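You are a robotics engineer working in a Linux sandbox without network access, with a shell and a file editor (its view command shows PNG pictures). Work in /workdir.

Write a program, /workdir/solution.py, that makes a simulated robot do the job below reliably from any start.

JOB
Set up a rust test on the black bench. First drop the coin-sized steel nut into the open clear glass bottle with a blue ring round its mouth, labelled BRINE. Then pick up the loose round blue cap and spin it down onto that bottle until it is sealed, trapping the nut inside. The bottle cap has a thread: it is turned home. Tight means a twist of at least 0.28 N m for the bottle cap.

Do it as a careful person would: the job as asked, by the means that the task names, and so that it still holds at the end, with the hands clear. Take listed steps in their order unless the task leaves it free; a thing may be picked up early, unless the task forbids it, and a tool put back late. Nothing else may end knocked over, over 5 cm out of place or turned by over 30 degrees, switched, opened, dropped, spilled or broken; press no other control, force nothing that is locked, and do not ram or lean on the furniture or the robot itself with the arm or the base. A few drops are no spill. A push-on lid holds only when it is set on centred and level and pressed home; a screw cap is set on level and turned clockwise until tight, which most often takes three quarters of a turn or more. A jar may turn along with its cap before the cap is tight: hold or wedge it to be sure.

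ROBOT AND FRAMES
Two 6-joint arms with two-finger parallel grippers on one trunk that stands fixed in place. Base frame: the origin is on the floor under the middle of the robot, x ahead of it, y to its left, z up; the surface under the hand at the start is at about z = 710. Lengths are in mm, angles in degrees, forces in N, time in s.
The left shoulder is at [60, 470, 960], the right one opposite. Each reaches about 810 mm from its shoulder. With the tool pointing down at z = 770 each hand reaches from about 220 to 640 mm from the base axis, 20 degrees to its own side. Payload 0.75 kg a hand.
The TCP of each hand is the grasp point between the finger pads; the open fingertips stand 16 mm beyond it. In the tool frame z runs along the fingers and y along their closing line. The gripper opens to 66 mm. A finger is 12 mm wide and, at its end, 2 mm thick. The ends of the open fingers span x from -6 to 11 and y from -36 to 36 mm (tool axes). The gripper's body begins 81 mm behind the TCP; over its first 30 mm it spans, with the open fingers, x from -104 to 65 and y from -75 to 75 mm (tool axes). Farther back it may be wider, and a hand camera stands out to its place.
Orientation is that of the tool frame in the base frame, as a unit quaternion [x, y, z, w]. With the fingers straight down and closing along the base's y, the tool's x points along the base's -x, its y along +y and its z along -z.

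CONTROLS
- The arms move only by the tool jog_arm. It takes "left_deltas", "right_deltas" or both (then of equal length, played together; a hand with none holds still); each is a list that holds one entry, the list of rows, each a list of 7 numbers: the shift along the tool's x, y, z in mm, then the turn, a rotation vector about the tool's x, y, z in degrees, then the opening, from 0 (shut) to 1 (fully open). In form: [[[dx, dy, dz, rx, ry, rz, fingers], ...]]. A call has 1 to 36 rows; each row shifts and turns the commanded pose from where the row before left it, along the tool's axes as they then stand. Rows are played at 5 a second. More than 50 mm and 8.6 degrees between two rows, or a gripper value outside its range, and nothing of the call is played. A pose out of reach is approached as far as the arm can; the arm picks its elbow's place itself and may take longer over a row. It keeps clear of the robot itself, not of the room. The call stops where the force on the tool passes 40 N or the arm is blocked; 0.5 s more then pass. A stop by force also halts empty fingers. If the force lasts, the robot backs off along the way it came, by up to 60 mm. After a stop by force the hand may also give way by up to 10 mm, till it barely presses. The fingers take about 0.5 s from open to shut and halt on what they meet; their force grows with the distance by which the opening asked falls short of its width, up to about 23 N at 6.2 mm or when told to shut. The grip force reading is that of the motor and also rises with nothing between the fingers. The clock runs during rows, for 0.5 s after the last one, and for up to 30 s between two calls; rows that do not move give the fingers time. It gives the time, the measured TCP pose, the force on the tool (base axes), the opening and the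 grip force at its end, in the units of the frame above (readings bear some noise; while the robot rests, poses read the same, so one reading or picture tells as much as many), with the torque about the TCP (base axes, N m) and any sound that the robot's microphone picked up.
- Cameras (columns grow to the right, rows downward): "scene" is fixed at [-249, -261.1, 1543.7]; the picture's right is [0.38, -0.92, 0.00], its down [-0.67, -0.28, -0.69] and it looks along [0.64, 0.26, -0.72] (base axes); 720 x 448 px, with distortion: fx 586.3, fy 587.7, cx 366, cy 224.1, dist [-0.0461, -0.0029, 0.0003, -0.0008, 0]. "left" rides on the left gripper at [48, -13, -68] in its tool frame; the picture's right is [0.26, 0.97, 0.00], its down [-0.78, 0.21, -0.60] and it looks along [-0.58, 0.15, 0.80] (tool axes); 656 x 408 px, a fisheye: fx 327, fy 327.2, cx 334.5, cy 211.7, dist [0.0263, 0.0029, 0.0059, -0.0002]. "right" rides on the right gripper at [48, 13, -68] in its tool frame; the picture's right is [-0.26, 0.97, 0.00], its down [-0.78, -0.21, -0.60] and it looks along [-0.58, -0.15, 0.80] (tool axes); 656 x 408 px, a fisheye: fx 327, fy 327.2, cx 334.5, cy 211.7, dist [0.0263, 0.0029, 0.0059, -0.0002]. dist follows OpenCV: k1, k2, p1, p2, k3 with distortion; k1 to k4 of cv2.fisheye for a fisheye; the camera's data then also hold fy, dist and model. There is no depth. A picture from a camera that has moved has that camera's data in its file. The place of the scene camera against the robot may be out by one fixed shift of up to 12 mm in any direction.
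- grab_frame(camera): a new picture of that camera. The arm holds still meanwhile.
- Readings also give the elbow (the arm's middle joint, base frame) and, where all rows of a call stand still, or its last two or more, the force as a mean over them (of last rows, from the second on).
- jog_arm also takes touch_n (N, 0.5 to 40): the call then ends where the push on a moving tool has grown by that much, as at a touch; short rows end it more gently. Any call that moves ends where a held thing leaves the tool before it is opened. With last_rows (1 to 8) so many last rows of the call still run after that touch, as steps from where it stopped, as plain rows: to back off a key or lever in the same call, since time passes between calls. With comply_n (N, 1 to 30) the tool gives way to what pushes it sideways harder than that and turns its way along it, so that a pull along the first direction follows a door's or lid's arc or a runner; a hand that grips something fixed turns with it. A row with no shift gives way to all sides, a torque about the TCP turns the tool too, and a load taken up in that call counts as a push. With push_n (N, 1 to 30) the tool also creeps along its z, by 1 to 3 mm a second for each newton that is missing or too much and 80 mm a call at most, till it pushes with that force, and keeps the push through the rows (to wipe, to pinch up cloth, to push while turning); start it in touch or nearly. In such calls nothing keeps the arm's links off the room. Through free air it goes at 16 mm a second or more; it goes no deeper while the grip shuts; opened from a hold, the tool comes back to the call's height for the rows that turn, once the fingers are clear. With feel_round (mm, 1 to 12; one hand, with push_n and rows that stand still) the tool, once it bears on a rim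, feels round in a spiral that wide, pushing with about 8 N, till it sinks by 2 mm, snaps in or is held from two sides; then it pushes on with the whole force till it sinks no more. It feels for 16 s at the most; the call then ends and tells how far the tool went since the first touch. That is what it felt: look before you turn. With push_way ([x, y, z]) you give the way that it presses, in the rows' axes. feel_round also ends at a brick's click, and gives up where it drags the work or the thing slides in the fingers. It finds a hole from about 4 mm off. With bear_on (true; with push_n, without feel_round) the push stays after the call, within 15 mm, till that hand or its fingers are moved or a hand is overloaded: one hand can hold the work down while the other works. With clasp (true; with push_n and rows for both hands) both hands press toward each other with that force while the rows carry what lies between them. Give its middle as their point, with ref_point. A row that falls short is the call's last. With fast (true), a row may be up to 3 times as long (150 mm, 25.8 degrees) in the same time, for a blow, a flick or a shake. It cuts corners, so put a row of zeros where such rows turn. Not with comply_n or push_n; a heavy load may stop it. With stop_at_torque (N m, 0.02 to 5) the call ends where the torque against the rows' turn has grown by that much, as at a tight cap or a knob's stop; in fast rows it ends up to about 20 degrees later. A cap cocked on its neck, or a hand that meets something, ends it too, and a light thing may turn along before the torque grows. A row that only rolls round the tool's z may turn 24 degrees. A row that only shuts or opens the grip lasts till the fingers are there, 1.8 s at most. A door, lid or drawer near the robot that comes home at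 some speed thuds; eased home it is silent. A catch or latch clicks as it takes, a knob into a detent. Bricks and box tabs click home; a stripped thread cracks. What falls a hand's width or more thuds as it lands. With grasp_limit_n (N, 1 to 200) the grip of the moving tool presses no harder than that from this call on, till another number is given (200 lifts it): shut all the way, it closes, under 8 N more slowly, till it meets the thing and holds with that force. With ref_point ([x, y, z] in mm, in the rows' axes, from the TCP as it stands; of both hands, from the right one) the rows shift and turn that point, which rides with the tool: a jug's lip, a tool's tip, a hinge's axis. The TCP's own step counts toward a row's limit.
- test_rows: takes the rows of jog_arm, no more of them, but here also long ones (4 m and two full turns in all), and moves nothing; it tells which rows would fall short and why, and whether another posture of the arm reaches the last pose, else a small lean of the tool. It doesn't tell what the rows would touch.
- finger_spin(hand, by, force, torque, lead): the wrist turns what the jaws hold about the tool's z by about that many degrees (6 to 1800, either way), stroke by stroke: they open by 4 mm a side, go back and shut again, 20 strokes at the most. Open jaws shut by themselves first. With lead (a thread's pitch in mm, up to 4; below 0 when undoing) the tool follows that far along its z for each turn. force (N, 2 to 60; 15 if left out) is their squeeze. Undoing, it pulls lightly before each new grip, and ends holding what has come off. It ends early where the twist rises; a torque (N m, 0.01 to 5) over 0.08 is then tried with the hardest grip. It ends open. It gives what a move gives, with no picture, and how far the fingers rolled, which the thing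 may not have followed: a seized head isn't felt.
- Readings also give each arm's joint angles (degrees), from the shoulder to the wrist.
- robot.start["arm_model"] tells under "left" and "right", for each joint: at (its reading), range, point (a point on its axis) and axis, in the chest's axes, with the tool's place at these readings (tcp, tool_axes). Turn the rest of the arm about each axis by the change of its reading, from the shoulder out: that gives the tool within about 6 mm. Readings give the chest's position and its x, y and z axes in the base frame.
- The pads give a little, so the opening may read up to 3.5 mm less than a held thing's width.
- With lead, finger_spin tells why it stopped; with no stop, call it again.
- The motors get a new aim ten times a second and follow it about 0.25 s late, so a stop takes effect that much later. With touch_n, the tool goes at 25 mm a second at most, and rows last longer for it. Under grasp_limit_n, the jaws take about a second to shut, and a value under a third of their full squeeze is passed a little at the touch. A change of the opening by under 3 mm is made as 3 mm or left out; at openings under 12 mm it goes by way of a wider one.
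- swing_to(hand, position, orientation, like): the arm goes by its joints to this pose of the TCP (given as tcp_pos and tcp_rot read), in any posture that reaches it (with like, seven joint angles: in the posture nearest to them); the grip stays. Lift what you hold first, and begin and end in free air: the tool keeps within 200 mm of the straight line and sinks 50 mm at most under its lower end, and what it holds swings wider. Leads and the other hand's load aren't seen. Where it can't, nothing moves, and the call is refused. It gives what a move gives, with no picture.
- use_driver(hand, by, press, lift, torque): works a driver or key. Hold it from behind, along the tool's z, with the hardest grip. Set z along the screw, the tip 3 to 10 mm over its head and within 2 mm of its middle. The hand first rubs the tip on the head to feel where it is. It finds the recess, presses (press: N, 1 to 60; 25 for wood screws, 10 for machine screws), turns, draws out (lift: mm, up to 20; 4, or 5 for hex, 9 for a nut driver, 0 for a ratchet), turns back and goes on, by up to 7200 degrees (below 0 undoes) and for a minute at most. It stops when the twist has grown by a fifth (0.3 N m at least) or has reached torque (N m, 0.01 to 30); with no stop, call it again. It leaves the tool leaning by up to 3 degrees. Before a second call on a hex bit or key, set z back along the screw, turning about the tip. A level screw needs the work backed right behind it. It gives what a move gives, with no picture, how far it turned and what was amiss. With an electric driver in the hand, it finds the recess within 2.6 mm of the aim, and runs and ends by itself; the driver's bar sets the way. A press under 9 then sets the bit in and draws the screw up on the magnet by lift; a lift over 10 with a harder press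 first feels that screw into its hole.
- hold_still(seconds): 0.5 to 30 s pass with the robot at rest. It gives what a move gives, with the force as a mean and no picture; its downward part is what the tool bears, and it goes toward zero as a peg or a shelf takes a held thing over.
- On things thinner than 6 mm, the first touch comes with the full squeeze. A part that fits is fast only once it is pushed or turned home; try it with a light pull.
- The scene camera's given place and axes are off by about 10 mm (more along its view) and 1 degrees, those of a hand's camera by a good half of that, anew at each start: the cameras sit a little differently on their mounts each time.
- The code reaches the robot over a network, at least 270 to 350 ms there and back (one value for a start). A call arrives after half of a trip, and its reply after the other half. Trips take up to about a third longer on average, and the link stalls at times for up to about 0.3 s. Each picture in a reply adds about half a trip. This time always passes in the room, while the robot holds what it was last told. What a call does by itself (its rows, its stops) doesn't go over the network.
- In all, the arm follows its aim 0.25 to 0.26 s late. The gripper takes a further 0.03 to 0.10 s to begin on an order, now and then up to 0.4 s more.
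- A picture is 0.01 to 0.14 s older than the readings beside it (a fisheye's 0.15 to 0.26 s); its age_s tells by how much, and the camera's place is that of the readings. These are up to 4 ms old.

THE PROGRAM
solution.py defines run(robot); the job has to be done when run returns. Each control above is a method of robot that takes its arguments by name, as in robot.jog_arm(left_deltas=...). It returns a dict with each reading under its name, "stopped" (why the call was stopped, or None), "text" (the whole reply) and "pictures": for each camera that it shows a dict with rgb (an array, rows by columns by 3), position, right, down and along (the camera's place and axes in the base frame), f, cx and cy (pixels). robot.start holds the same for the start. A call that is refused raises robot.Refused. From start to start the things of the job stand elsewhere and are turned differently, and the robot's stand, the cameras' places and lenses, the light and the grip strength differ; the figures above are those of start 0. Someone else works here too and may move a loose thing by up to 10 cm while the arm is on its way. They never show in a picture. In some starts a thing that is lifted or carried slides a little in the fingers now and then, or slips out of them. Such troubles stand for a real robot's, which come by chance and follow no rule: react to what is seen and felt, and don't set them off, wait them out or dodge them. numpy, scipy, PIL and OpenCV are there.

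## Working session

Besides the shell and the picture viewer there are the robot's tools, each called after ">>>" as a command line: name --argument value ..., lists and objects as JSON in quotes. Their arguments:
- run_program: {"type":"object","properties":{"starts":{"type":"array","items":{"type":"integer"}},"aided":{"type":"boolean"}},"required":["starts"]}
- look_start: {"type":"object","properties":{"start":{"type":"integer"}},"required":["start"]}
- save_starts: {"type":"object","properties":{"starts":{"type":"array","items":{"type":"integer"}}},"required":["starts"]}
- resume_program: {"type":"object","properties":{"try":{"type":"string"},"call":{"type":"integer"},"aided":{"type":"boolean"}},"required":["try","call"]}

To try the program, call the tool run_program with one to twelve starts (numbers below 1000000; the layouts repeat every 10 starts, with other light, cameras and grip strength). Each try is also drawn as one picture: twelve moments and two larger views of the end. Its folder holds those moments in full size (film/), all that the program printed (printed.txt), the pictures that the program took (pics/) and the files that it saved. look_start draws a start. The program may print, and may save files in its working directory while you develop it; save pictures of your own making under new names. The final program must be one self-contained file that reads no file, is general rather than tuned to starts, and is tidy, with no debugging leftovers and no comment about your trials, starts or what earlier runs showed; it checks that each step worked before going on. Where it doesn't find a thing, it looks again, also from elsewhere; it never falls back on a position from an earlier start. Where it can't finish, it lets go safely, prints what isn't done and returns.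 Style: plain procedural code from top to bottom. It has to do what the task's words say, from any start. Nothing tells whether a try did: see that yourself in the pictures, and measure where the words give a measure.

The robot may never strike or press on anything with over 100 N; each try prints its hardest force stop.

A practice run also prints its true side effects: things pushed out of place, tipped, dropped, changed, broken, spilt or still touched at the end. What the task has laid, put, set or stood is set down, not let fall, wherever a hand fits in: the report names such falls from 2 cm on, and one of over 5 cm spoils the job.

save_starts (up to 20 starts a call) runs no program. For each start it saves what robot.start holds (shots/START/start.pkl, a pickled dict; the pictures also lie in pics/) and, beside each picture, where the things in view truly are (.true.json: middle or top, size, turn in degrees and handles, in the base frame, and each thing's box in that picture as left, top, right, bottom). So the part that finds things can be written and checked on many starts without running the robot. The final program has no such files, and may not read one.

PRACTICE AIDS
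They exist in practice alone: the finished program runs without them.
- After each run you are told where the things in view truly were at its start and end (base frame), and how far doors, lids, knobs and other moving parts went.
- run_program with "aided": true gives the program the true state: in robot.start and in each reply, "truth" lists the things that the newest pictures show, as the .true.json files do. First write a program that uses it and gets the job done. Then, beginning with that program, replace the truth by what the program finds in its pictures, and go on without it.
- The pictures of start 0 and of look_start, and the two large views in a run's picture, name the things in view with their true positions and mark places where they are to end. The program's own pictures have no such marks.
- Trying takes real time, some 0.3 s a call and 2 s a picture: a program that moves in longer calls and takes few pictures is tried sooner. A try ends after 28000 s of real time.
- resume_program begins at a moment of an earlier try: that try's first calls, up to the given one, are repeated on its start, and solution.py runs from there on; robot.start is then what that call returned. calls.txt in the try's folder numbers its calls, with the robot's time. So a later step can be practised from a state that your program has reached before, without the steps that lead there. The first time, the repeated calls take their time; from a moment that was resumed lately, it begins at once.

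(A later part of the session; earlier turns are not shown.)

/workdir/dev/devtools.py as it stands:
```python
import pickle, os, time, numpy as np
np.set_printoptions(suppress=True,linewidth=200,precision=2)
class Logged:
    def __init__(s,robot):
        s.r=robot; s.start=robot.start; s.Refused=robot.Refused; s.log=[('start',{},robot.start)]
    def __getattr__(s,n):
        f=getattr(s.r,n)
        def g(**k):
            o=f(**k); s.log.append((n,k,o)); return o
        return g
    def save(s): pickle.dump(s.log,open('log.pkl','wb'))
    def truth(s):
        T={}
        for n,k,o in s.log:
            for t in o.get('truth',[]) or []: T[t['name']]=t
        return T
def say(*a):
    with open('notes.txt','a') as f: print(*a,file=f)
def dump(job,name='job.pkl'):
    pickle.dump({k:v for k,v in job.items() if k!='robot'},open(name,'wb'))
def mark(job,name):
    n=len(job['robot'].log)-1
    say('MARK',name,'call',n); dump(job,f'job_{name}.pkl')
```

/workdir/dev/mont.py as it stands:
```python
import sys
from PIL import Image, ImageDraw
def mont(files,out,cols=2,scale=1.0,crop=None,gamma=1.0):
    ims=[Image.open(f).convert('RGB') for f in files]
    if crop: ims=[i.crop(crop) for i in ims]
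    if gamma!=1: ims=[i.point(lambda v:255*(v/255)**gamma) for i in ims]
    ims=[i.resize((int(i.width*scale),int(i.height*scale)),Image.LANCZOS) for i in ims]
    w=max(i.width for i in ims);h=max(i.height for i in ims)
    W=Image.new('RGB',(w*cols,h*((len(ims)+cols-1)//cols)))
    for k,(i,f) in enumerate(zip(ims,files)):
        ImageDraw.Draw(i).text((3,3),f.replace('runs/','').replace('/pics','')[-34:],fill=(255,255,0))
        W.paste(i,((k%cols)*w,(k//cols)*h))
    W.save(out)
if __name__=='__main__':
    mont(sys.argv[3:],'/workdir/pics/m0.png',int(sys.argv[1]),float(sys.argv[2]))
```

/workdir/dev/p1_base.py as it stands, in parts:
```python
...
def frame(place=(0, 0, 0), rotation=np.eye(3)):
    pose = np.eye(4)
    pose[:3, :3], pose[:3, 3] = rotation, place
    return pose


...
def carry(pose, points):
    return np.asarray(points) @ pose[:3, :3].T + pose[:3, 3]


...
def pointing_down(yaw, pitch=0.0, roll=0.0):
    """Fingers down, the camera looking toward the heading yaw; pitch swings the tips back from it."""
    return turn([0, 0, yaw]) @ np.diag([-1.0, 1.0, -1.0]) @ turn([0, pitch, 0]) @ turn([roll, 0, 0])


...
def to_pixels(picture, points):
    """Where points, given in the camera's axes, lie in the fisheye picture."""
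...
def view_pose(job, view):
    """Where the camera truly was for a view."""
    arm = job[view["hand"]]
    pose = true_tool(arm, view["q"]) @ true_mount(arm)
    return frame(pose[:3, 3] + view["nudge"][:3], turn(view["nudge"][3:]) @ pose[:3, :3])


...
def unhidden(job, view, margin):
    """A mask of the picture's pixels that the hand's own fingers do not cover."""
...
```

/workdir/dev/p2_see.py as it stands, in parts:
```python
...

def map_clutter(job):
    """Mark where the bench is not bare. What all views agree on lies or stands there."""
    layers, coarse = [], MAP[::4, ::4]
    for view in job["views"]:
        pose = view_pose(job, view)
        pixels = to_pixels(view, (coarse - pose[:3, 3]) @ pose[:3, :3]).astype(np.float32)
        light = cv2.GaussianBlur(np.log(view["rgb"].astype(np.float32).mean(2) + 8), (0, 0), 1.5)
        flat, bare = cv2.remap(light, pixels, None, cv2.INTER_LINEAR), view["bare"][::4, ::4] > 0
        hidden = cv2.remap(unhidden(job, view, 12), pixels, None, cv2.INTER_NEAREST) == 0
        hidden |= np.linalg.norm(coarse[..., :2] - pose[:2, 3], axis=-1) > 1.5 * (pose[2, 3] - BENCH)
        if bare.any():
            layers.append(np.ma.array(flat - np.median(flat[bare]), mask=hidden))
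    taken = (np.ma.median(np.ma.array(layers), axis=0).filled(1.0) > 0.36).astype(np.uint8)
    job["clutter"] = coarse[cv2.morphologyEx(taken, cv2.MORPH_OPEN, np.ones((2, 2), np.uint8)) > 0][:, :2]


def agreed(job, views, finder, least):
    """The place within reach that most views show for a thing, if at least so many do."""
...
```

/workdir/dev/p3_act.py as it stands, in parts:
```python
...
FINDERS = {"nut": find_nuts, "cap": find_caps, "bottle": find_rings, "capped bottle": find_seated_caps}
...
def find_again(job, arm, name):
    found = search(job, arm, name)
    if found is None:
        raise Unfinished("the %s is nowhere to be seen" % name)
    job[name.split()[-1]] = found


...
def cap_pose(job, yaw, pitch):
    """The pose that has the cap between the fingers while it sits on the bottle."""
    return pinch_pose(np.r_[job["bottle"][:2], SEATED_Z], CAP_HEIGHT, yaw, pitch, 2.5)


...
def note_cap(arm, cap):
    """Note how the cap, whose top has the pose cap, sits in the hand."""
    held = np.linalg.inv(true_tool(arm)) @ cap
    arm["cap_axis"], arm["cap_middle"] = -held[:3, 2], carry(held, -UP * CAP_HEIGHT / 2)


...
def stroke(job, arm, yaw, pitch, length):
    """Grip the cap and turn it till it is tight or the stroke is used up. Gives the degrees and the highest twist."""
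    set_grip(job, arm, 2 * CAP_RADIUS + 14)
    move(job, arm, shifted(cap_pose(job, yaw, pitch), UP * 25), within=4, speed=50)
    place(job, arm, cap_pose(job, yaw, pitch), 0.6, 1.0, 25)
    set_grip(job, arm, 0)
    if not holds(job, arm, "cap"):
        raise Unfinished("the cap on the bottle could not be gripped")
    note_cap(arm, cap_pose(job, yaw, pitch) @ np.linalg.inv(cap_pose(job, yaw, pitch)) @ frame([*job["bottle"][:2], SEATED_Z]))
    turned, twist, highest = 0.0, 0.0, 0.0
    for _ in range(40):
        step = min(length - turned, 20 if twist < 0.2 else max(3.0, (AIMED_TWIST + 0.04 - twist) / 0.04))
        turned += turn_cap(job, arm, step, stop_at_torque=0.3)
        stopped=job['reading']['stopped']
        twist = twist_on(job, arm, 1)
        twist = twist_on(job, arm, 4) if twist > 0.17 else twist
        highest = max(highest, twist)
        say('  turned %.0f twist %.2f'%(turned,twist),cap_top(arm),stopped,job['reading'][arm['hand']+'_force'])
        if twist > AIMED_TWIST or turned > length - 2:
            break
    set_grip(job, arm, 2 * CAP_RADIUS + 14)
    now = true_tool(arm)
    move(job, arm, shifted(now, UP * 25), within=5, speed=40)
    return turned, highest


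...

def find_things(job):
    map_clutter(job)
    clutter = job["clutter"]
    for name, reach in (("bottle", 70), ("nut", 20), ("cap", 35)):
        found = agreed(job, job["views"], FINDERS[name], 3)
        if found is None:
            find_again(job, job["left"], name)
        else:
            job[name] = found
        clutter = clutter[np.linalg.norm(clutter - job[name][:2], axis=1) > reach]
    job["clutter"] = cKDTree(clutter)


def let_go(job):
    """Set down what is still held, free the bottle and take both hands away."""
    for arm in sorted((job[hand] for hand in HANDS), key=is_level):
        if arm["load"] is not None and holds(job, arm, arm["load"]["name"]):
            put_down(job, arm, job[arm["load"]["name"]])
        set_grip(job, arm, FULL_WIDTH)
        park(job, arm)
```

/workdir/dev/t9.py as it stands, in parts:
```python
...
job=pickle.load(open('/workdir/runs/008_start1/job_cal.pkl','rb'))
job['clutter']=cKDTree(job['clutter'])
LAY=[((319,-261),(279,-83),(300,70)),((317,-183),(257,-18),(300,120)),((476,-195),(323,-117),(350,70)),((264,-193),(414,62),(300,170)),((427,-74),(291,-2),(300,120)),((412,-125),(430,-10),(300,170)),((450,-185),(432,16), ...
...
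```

View /workdir/pics/m0.png

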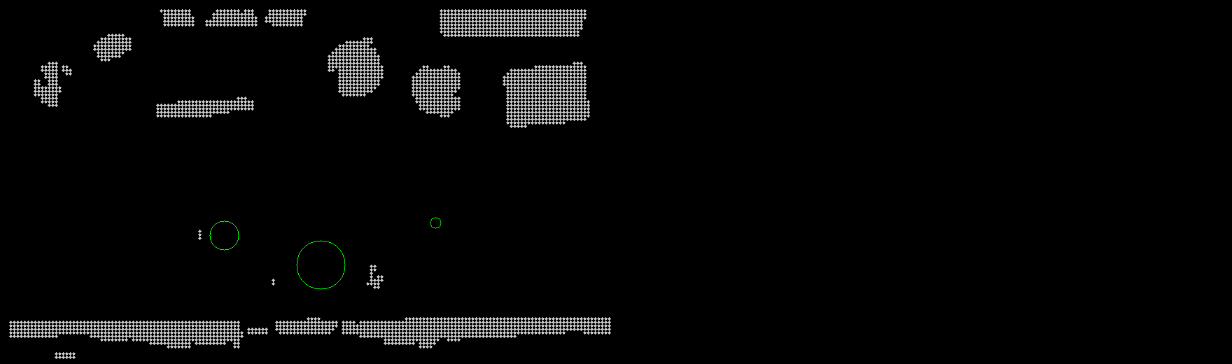

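```bash
cd /workdir; python3 - <<'EOF'
s=open('/workdir/dev/p2_see.py').read()
s=s.replace('''    """Mark where the bench is not bare. What all views agree on lies or stands there."""''','''    """Mark where other things than those of the job are. What most views agree on lies or stands there."""''')
s=s.replace('''    job["clutter"] = coarse[cv2.morphologyEx(taken, cv2.MORPH_OPEN, np.ones((2, 2), np.uint8)) > 0][:, :2]
''','''    for name, reach in (("bottle", 75), ("nut", 20), ("cap", 35)):
        taken[np.linalg.norm(coarse[..., :2] - job[name][:2], axis=-1) < reach] = 0
    taken[coarse[..., 0] < STAND_X + 20] = 0
    _, patches, boxes, _ = cv2.connectedComponentsWithStats(cv2.morphologyEx(taken, cv2.MORPH_OPEN, np.ones((2, 2))))
    job["clutter"] = cKDTree(coarse[(patches > 0) & (boxes[patches, 4] >= 30)][:, :2])
''')
open('/workdir/dev/p2_see.py','w').write(s)
s=open('/workdir/dev/p3_act.py').read()
a=s.index('def find_things'); b=s.index('def let_go')
s=s[:a]+'''def find_things(job):
    for name in ("bottle", "nut", "cap"):
        found = agreed(job, job["views"], FINDERS[name], 3)
        if found is None:
            find_again(job, job["left"], name)
        else:
            job[name] = found
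    map_clutter(job)


'''+s[b:]
s=s.replace('''    note_cap(arm, cap_pose(job, yaw, pitch) @ np.linalg.inv(cap_pose(job, yaw, pitch)) @ frame([*job["bottle"][:2], SEATED_Z]))
''','''    arm["cap_axis"] = -pointing_down(0, pitch)[2]
    arm["cap_middle"] = carry(np.linalg.inv(cap_pose(job, yaw, pitch)), [*job["bottle"][:2], SEATED_Z - CAP_HEIGHT / 2])
''')
open('/workdir/dev/p3_act.py','w').write(s)
s=open('/workdir/dev/t9.py').read()
s=s.replace("job['clutter']=cKDTree(job['clutter'])","map_clutter(job)")
open('/workdir/dev/t9.py','w').write(s)
EOF
python3 dev/t9.py
```

```text
0 nut 0+0 49 right 0 relay 0 [ 0.   60.48  0.  ]
0 cap 9+9 70 right -14 relay 1 
turn plan (np.float64(6.514509074863981), 'right', np.int64(150), 0, 240, np.float64(-98.38640380352396))
   t 1.2
1 nut 0+0 49 right 0 relay 0 [ 0.   66.44  0.  ]
1 cap 0+1 -60 left 0 relay 1 
turn plan (np.float64(7.585062352996456), 'right', np.int64(160), 0, 240, np.float64(-108.006540599427))
   t 1.3
2 nut 30+0 49 right 0 relay 30 [ 0.  53.3  0. ]
2 cap 12+13 60 right -20 relay 1 
turn plan (np.float64(4.821642197105065), 'right', np.int64(160), 0, 240, np.float64(-75.85754097420258))
   t 1.0
3 nut 9+16 -10 right 12 relay 9 [ 15.6   56.35 -26.  ]
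3 cap 1+1 -80 left 0 relay 2 
turn plan (np.float64(3.628633696323634), 'left', np.int64(70), 0, 240, np.float64(56.35220432867664))
   t 0.8
4 nut 23+0 49 right -12 relay 23 [ 0.   63.72  0.  ]
4 cap 9+1 50 left 0 relay 6 
turn plan (np.float64(6.574261585455985), 'right', np.int64(160), 0, 240, np.float64(-93.91276826143832))
   t 0.7
5 nut 32+8 49 right -24 relay 40 [  8.4   51.18 -14.  ]
5 cap 13+13 -80 left -20 relay 13 
turn plan (np.float64(39.76198520536322), 'right', np.int64(110), -26, 80, np.float64(-52.36627951028887))
   t 0.7
6 nut 30+12 49 right 0 relay 38 [ 12.    52.56 -20.  ]
6 cap 8+9 -50 left -14 relay 12 
turn plan (np.float64(35.1159593190261), 'left', np.int64(-30), -20, 80, np.float64(52.56096390087657))
   t 0.8
7 nut 18+0 289 right 24 relay 18 [ 0.   52.67  0.  ]
7 cap 16+17 80 right -26 relay 1 
turn plan (np.float64(4.82408054509099), 'right', np.int64(160), 0, 240, np.float64(-72.32674111678158))
   t 0.9
8 nut 7+5 169 right 0 relay 7 [ 4.8  59.53 -8.  ]
8 cap 0+1 -50 left 0 relay 1 
turn plan (np.float64(5.860583507651078), 'left', np.int64(80), 0, 240, np.float64(79.52551329917765))
   t 0.9
9 nut 9+0 -10 right 12 relay 9 [ 0.   49.44  0.  ]
9 cap 20+20 -80 left -32 relay 1 
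turn plan (np.float64(4.283522203013686), 'right', np.int64(170), 0, 240, np.float64(-68.18590188342108))
   t 0.8
```

>>> run_program --starts '[4]' --aided true

```text
start 4: the program ran to its end; ended at 324 s after 137 calls; force stops 4, the hardest at 42 N; side effects: none; picture: runs/015_start4/film.png
truly, at the start (base frame, mm): nut middle [427.0, -74.0, 714.0], turned -165.0 degrees; lab bottle middle [291.0, -2.0, 780.0], turned 120.0 degrees; bottle cap middle [300.0, 120.0, 718.0], turned -90.0 degrees; marker pen middle [471.0, 147.0, 719.0], turned -176.0 degrees; marker cap middle [476.0, 96.0, 718.0], turned -176.0 degrees; stirrer plate heat dial middle [573.0, 145.0, 760.0], turned to 270.0 degrees (shut 270.0, open 0.0); stirrer plate stir dial middle [573.0, 55.0, 760.0], turned to 0.0 degrees (shut 0.0, open 180.0); conical flask middle [530.0, -70.0, 782.0], turned -90.0 degrees; small lab beaker middle [561.0, 271.0, 748.0], turned -120.0 degrees; medium lab beaker middle [510.0, 360.0, 757.0], turned -80.0 degrees
truly, at the end (base frame, mm): nut middle [477.0, -25.0, 714.0], turned -166.0 degrees; lab bottle middle [291.0, -2.0, 780.0], turned 120.0 degrees; medium lab beaker middle [510.0, 360.0, 757.0], turned -80.0 degrees; bottle cap middle [300.0, 120.0, 718.0], turned -90.0 degrees; pad of report forms middle [490.0, -340.0, 714.0], turned -85.0 degrees; marker pen middle [471.0, 147.0, 719.0], turned -176.0 degrees; small lab beaker middle [561.0, 271.0, 748.0], turned -120.0 degrees; first strip end middle [470.0, 454.0, 711.0], turned to 0.0 degrees (shut 0.0, open 90.0); petri dish middle [500.0, -190.0, 717.0], turned -90.0 degrees; blue bottle cap middle [660.0, 400.0, 878.0], turned -90.0 degrees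; second strip end middle [501.0, 469.0, 711.0], turned to 0.0 degrees (shut 0.0, open 90.0); aluminium strip middle [470.0, 504.0, 711.0], turned -90.0 degrees; marker cap middle [476.0, 96.0, 718.0], turned -176.0 degrees; stirrer plate heat dial middle [573.0, 145.0, 760.0], turned to 270.0 degrees (shut 270.0, open 0.0); third strip end middle [538.0, 457.0, 711.0], turned to 0.0 degrees (shut 0.0, open 90.0); aluminium strip middle [501.0, 519.0, 711.0], turned -90.0 degrees
truly, parts that move: stirrer plate heat dial turns from 270 (shut) to 0 (open) degrees: 270 at the start, 270 to 270 on the way, 270 at the end; stirrer plate stir dial turns from 0 (shut) to 180 (open) degrees: 0 at the start, 0 to 0 on the way, 0 at the end; first strip end turns from 0 (shut) to 90 (open) degrees: 0 at the start, 0 to 0 on the way, 0 at the end; second strip end turns from 0 (shut) to 90 (open) degrees: 0 at the start, 0 to 0 on the way, 0 at the end; third strip end turns from 0 (shut) to 90 (open) degrees: 0 at the start, 0 to 0 on the way, 0 at the end; lab balance tare button slides from 0 (shut) to 2 (open) mm: -0 at the start, -0 to -0 on the way, -0 at the end; lab balance side door slides from 0 (shut) to 108 (open) mm: 0 at the start, 0 to 0 on the way, 0 at the end
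FAIL Unfinished('the right arm did not get where it had to go')
```

```bash
cd /workdir; cat runs/015_start4/notes.txt
```

```text
left [ 0.32  0.08  0.4  -4.    0.76  0.65  2.49 -3.63  0.57  0.17 -0.16 -3.91  3.84 12.3  -0.07 -0.08 -0.05]
right [ 1.76  0.47  0.15 -2.82 -4.95  1.98 -2.49  3.63 -2.32 -0.26 -0.59 -2.51  0.1   7.54  0.05 -0.87  0.05]
nut [433.84 -67.69 718.    15.52]
cap [304.34 123.76 726.    -0.    -0.    20.79  12.44]
bottle [297.47   1.97 834.75   0.    -0.    20.71   1.51]
MARK cal call 86
FAIL Unfinished('the right arm did not get where it had to go') Traceback (most recent call last):
  File "<string>", line 23, in rest
  File "p3_act", line 337, in drop_nut
  File "p3_act", line 280, in fetch
  File "p3_act", line 225, in pick_up
  File "p1_base", line 240, in place
  File "p1_base", line 235, in move
<run_path>.Unfinished: the right arm did not get where it had to go

TRUTH end t=323 ('nut', ([477.0, -25.0, 714.0], -166.0, 0, [710.0, 718.0])) ('bottle cap', ([300.0, 120.0, 718.0], -90.0, 0, [710.0, 726.0])) ('lab bottle', ([291.0, -2.0, 780.0], 120.0, 0, [710.0, 850.0]))
```

```bash
cd /workdir; cat > dev/lg.py <<'EOF'
import pickle,sys,numpy as np
L=pickle.load(open(sys.argv[1]+'/log.pkl','rb'))
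a,b=int(sys.argv[2]),int(sys.argv[3])
for i,(n,k,o) in list(enumerate(L))[a:b]:
    if n=='grab_frame':
        print(i,'pic',k['camera'],[(t['name'],t['centre'],t['tilt']) for t in o.get('truth',[]) if t['name'] in('nut','bottle cap','lab bottle')]); continue
    h='left' if 'left_deltas' in k or k.get('hand')=='left' else 'right' if 'right_deltas' in k or k.get('hand')=='right' else h if 'h' in dir() else 'left'
    rows=k.get(h+'_deltas',[[]])[0]
    print(i,n[:4],h[0],len(rows),{a:b for a,b in k.items() if a in('push_n','feel_round')} or '',o['time_s'],o[h+'_tcp_pos'],'F',o[h+'_force'],'w',o[h+'_gripper_width'],'q',np.round(o[h+'_joint angles']).astype(int)[[0,1,3,4,5,6]].tolist(),o['stopped'] or '')
EOF
python3 dev/lg.py runs/015_start4 86 140; python3 dev/mont.py 2 1 $(ls runs/015_start4/pics/*right.png | tail -4)
```

```text
86 jog_ r 25  173.6 [298.4, -300.6, 1012.1] F [11.9, 8.7, 2.8] w 65.9 q [35, -12, 113, 1, 79, 35] 
87 jog_ r 32  204.2 [428.3, -92.3, 900.9] F [-16.0, -17.2, -2.0] w 65.9 q [47, 34, 70, -4, 70, -85] 
88 jog_ r 16  208.2 [429.0, -89.6, 899.8] F [-10.8, -12.3, -1.0] w 65.9 q [47, 35, 70, -4, 70, -146] 
89 jog_ r 4  210.1 [429.0, -89.2, 899.9] F [-10.6, -11.8, -1.2] w 39.9 q [47, 35, 70, -4, 70, -146] 
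90 hold r 0  211.6 [428.9, -88.9, 899.7] F [-7.8, -6.9, 0.0] w 39.9 q [47, 35, 70, -4, 70, -146] 
91 pic right [('nut', [427.0, -74.0, 714.0], 0), ('lab bottle', [291.0, -2.0, 780.0], 0), ('bottle cap', [300.0, 120.0, 718.0], 0)]
92 jog_ r 14  216.4 [428.6, -89.0, 803.5] F [3.4, 4.2, 5.5] w 39.9 q [47, 42, 76, -5, 57, -145] 
93 hold r 0  217.9 [428.3, -89.2, 803.0] F [2.3, 2.4, 5.8] w 39.9 q [47, 42, 76, -5, 57, -145] 
94 hold r 0  219.3 [428.5, -89.3, 802.3] F [1.1, 1.8, 4.6] w 39.9 q [47, 42, 76, -5, 57, -145] 
95 hold r 0  220.8 [428.3, -89.5, 801.9] F [0.3, 1.9, 5.3] w 39.9 q [47, 42, 76, -5, 57, -145] 
96 hold r 0  222.2 [427.8, -89.6, 801.4] F [-0.4, 0.1, 4.9] w 39.9 q [47, 42, 76, -5, 57, -145] 
97 hold r 0  223.8 [427.7, -89.7, 801.0] F [0.1, -0.2, 3.8] w 39.9 q [47, 42, 76, -5, 57, -145] 
98 hold r 0  225.2 [427.7, -90.0, 800.6] F [-0.5, -1.2, 4.4] w 39.9 q [47, 42, 76, -5, 57, -145] 
99 hold r 0  226.7 [427.6, -90.2, 800.2] F [-0.4, -1.2, 3.9] w 39.9 q [47, 42, 76, -5, 57, -145] 
100 hold r 0  228.1 [427.4, -90.3, 800.1] F [-1.5, -2.1, 3.2] w 39.9 q [47, 42, 76, -5, 57, -145] 
101 pic right [('nut', [427.0, -74.0, 714.0], 0), ('lab bottle', [291.0, -2.0, 780.0], 0), ('bottle cap', [300.0, 120.0, 718.0], 0)]
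102 jog_ r 8  231.6 [429.5, -89.9, 756.8] F [-8.2, -7.6, 5.3] w 39.9 q [47, 47, 76, -5, 52, -143] 
103 hold r 0  233.1 [429.7, -89.9, 756.7] F [-6.6, -6.8, 5.6] w 39.9 q [47, 47, 76, -5, 52, -143] 
104 pic right [('nut', [477.0, -25.0, 714.0], 0), ('lab bottle', [291.0, -2.0, 780.0], 0), ('bottle cap', [300.0, 120.0, 718.0], 0)]
105 jog_ r 8  236.6 [428.4, -92.7, 773.3] F [1.9, 1.7, -9.1] w 39.9 q [47, 46, 76, -5, 55, -143] 
106 jog_ r 8  239.0 [429.6, -89.4, 788.2] F [6.8, 6.1, -7.9] w 39.9 q [48, 44, 76, -5, 55, -144] 
107 jog_ r 12  242.3 [427.6, -89.7, 899.4] F [-1.4, -0.8, -9.2] w 39.9 q [47, 35, 70, -4, 70, -146] 
108 jog_ r 31  249.4 [478.8, -40.2, 912.1] F [4.0, 3.1, 2.7] w 39.9 q [41, 41, 60, 16, 62, -34] 
109 jog_ r 8  251.9 [475.4, -42.5, 901.6] F [-13.6, -11.3, 0.8] w 39.9 q [41, 41, 61, 16, 62, -33] 
110 jog_ r 4  253.6 [475.4, -42.4, 901.5] F [-11.0, -10.5, 0.4] w 39.9 q [41, 41, 61, 16, 62, -33] 
111 hold r 0  255.1 [475.5, -42.3, 901.4] F [-9.9, -8.5, 0.9] w 39.9 q [41, 41, 61, 16, 62, -33] 
112 pic right [('nut', [477.0, -25.0, 714.0], 0), ('lab bottle', [291.0, -2.0, 780.0], 0), ('bottle cap', [300.0, 120.0, 718.0], 0)]
113 jog_ r 14  259.9 [477.0, -39.4, 804.0] F [-3.9, -2.4, 4.2] w 39.9 q [41, 49, 65, 18, 50, -36] 
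114 jog_ r 3  261.3 [478.0, -38.7, 803.8] F [3.4, 3.4, 5.9] w 39.9 q [41, 49, 66, 18, 49, -36] 
115 jog_ r 3  262.8 [477.1, -42.3, 800.5] F [-6.3, -5.4, 3.6] w 39.9 q [41, 49, 66, 17, 49, -36] 
116 hold r 0  264.3 [477.0, -42.4, 800.1] F [-6.6, -4.6, 3.5] w 39.9 q [41, 49, 66, 17, 49, -36] 
117 hold r 0  265.8 [476.7, -42.3, 799.8] F [-6.9, -5.6, 3.5] w 39.9 q [41, 49, 66, 17, 49, -36] 
118 pic right [('nut', [477.0, -25.0, 714.0], 0), ('lab bottle', [291.0, -2.0, 780.0], 0), ('bottle cap', [300.0, 120.0, 718.0], 0)]
119 jog_ r 8  269.4 [486.4, -33.4, 784.6] F [-15.9, -13.6, 20.9] w 39.9 q [41, 52, 65, 19, 45, -39] 
120 jog_ r 8  271.8 [487.6, -31.3, 785.2] F [-13.6, -10.0, 35.0] w 39.9 q [41, 51, 65, 20, 44, -40] 
121 jog_ r 8  273.7 [488.3, -31.9, 784.6] F [-2.3, -2.3, -1.0] w 39.9 q [41, 52, 65, 20, 44, -40] stopped in row 6 (right hand): the force on the tool passed its limit at 42 N (the readings are from after the stop); the commanded pose is now the measured one
122 jog_ r 10  276.6 [487.2, -32.2, 785.0] F [-4.4, -2.1, 13.4] w 39.9 q [41, 52, 65, 20, 44, -40] 
123 jog_ r 10  279.4 [487.9, -32.4, 785.0] F [3.7, 3.2, 26.5] w 39.9 q [41, 51, 65, 20, 44, -40] 
124 jog_ r 10  282.2 [488.3, -32.8, 784.1] F [-2.4, -2.7, -1.4] w 39.9 q [41, 52, 65, 19, 44, -40] stopped in row 10 (right hand): the force on the tool passed its limit at 40 N (the readings are from after the stop); the commanded pose is now the measured one
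125 jog_ r 13  285.7 [487.9, -32.5, 784.7] F [0.2, -0.4, 12.9] w 39.9 q [41, 52, 65, 19, 44, -40] 
126 jog_ r 13  289.2 [488.1, -32.1, 785.2] F [-4.1, -2.1, 25.8] w 39.9 q [41, 52, 65, 20, 44, -40] 
127 jog_ r 13  292.1 [488.3, -32.5, 784.2] F [0.0, -0.2, -2.2] w 39.9 q [41, 52, 65, 19, 44, -40] stopped in row 11 (right hand): the force on the tool passed its limit at 40 N (the readings are from after the stop); the commanded pose is now the measured one
128 jog_ r 16  296.1 [488.1, -31.7, 785.0] F [2.5, 3.1, 13.3] w 39.9 q [41, 52, 65, 20, 44, -40] 
129 jog_ r 17  300.4 [487.1, -33.2, 785.0] F [-8.1, -7.4, 25.2] w 39.9 q [41, 51, 65, 19, 45, -40] 
130 jog_ r 17  303.9 [488.6, -32.7, 784.1] F [0.7, -0.8, -0.8] w 39.9 q [41, 52, 65, 19, 44, -40] stopped in row 14 (right hand): the force on the tool passed its limit at 40 N (the readings are from after the stop); the commanded pose is now the measured one
131 jog_ l 4  305.6 [297.3, 301.6, 1016.9] F [-0.3, -1.1, -0.3] w 65.9 q [35, -13, 113, 1, 79, 35] 
132 jog_ r 4  307.9 [487.7, -31.5, 784.9] F [10.0, 6.9, -0.7] w 65.9 q [41, 52, 65, 20, 44, -40] 
133 jog_ r 8  310.4 [486.9, -33.9, 807.0] F [0.9, 0.1, -8.2] w 65.9 q [41, 49, 65, 18, 46, -39] 
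134 jog_ r 7  312.7 [487.3, -32.8, 814.2] F [2.7, 1.1, -8.2] w 65.9 q [41, 49, 65, 18, 47, -39] 
135 jog_ r 10  315.6 [487.6, -33.0, 899.3] F [1.6, 0.5, -8.8] w 65.9 q [41, 42, 60, 16, 58, -35] 
136 jog_ r 34  323.2 [287.9, -312.8, 1022.0] F [13.1, 7.8, 2.0] w 65.9 q [32, -13, 112, 4, 84, 31] 
137 pic scene [('nut', [477.0, -25.0, 714.0], 0), ('lab bottle', [291.0, -2.0, 780.0], 0), ('bottle cap', [300.0, 120.0, 718.0], 0)]
```

View /workdir/pics/m0.png

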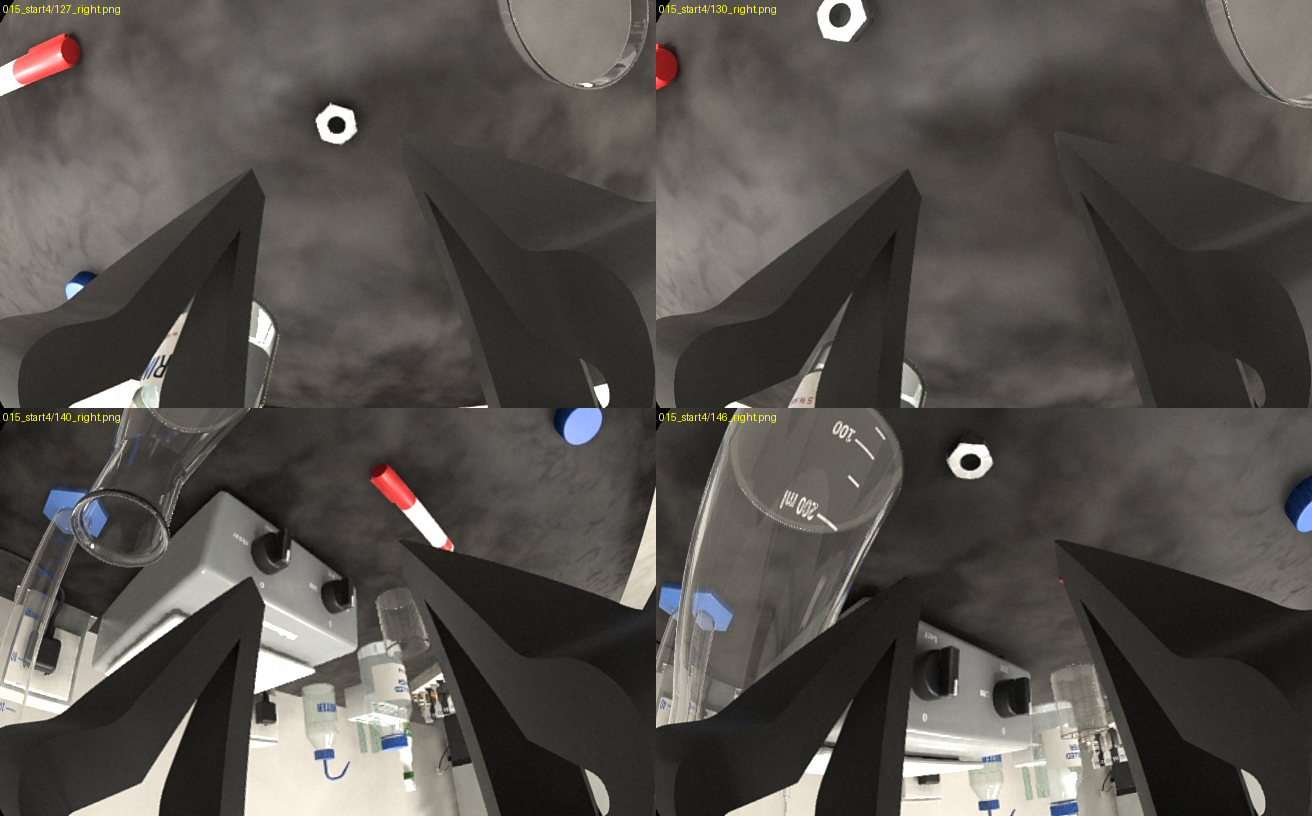

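```bash
cd /workdir; cat > dev/t10.py <<'EOF'
exec(open('/workdir/dev/head.py').read())
import sys
rows=[]
for p in sys.argv[1:]:
    job=pickle.load(open(p,'rb'))
    ims=[]
    for dz in (0,40,80,120):
        layers, coarse = [], MAP[::4, ::4]+UP*dz
        for view in job["views"][:24]:
            pose = view_pose(job, view)
            pixels = to_pixels(view, (coarse - pose[:3, 3]) @ pose[:3, :3]).astype(np.float32)
            light = cv2.GaussianBlur(np.log(view["rgb"].astype(np.float32).mean(2) + 8), (0, 0), 1.5)
            flat, bare = cv2.remap(light, pixels, None, cv2.INTER_LINEAR), view["bare"][::4, ::4] > 0
            if dz==0: view['lev']=np.median(flat[bare])
            hidden = cv2.remap(unhidden(job, view, 12), pixels, None, cv2.INTER_NEAREST) == 0
            hidden |= np.linalg.norm(coarse[..., :2] - pose[:2, 3], axis=-1) > (1.5 if dz==0 else 2.2) * (pose[2, 3] - BENCH-dz)
            layers.append(np.ma.array(flat - view['lev'], mask=hidden))
        A=np.ma.array(layers).filled(np.nan)
        m=np.nan_to_num(np.nanpercentile(A,50 if dz==0 else 25,axis=0),nan=1.0)
        im=np.clip(m*200+60,0,255).astype(np.uint8)[::-1,::-1]
        im=cv2.resize(im,None,fx=2,fy=2,interpolation=0); im=np.dstack([im]*3); im[...,2][im[...,0]>0.3*200+60]=255
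        ims.append(im)
    rows.append(np.hstack(ims))
cv2.imwrite('/workdir/pics/m0.png',np.vstack(rows))
EOF
python3 dev/t10.py runs/008_start1/job_cal.pkl runs/015_start4/job_cal.pkl 2>&1 | grep -v Warn | tail -3
```

```text
  return fnb._ureduce(a,
```

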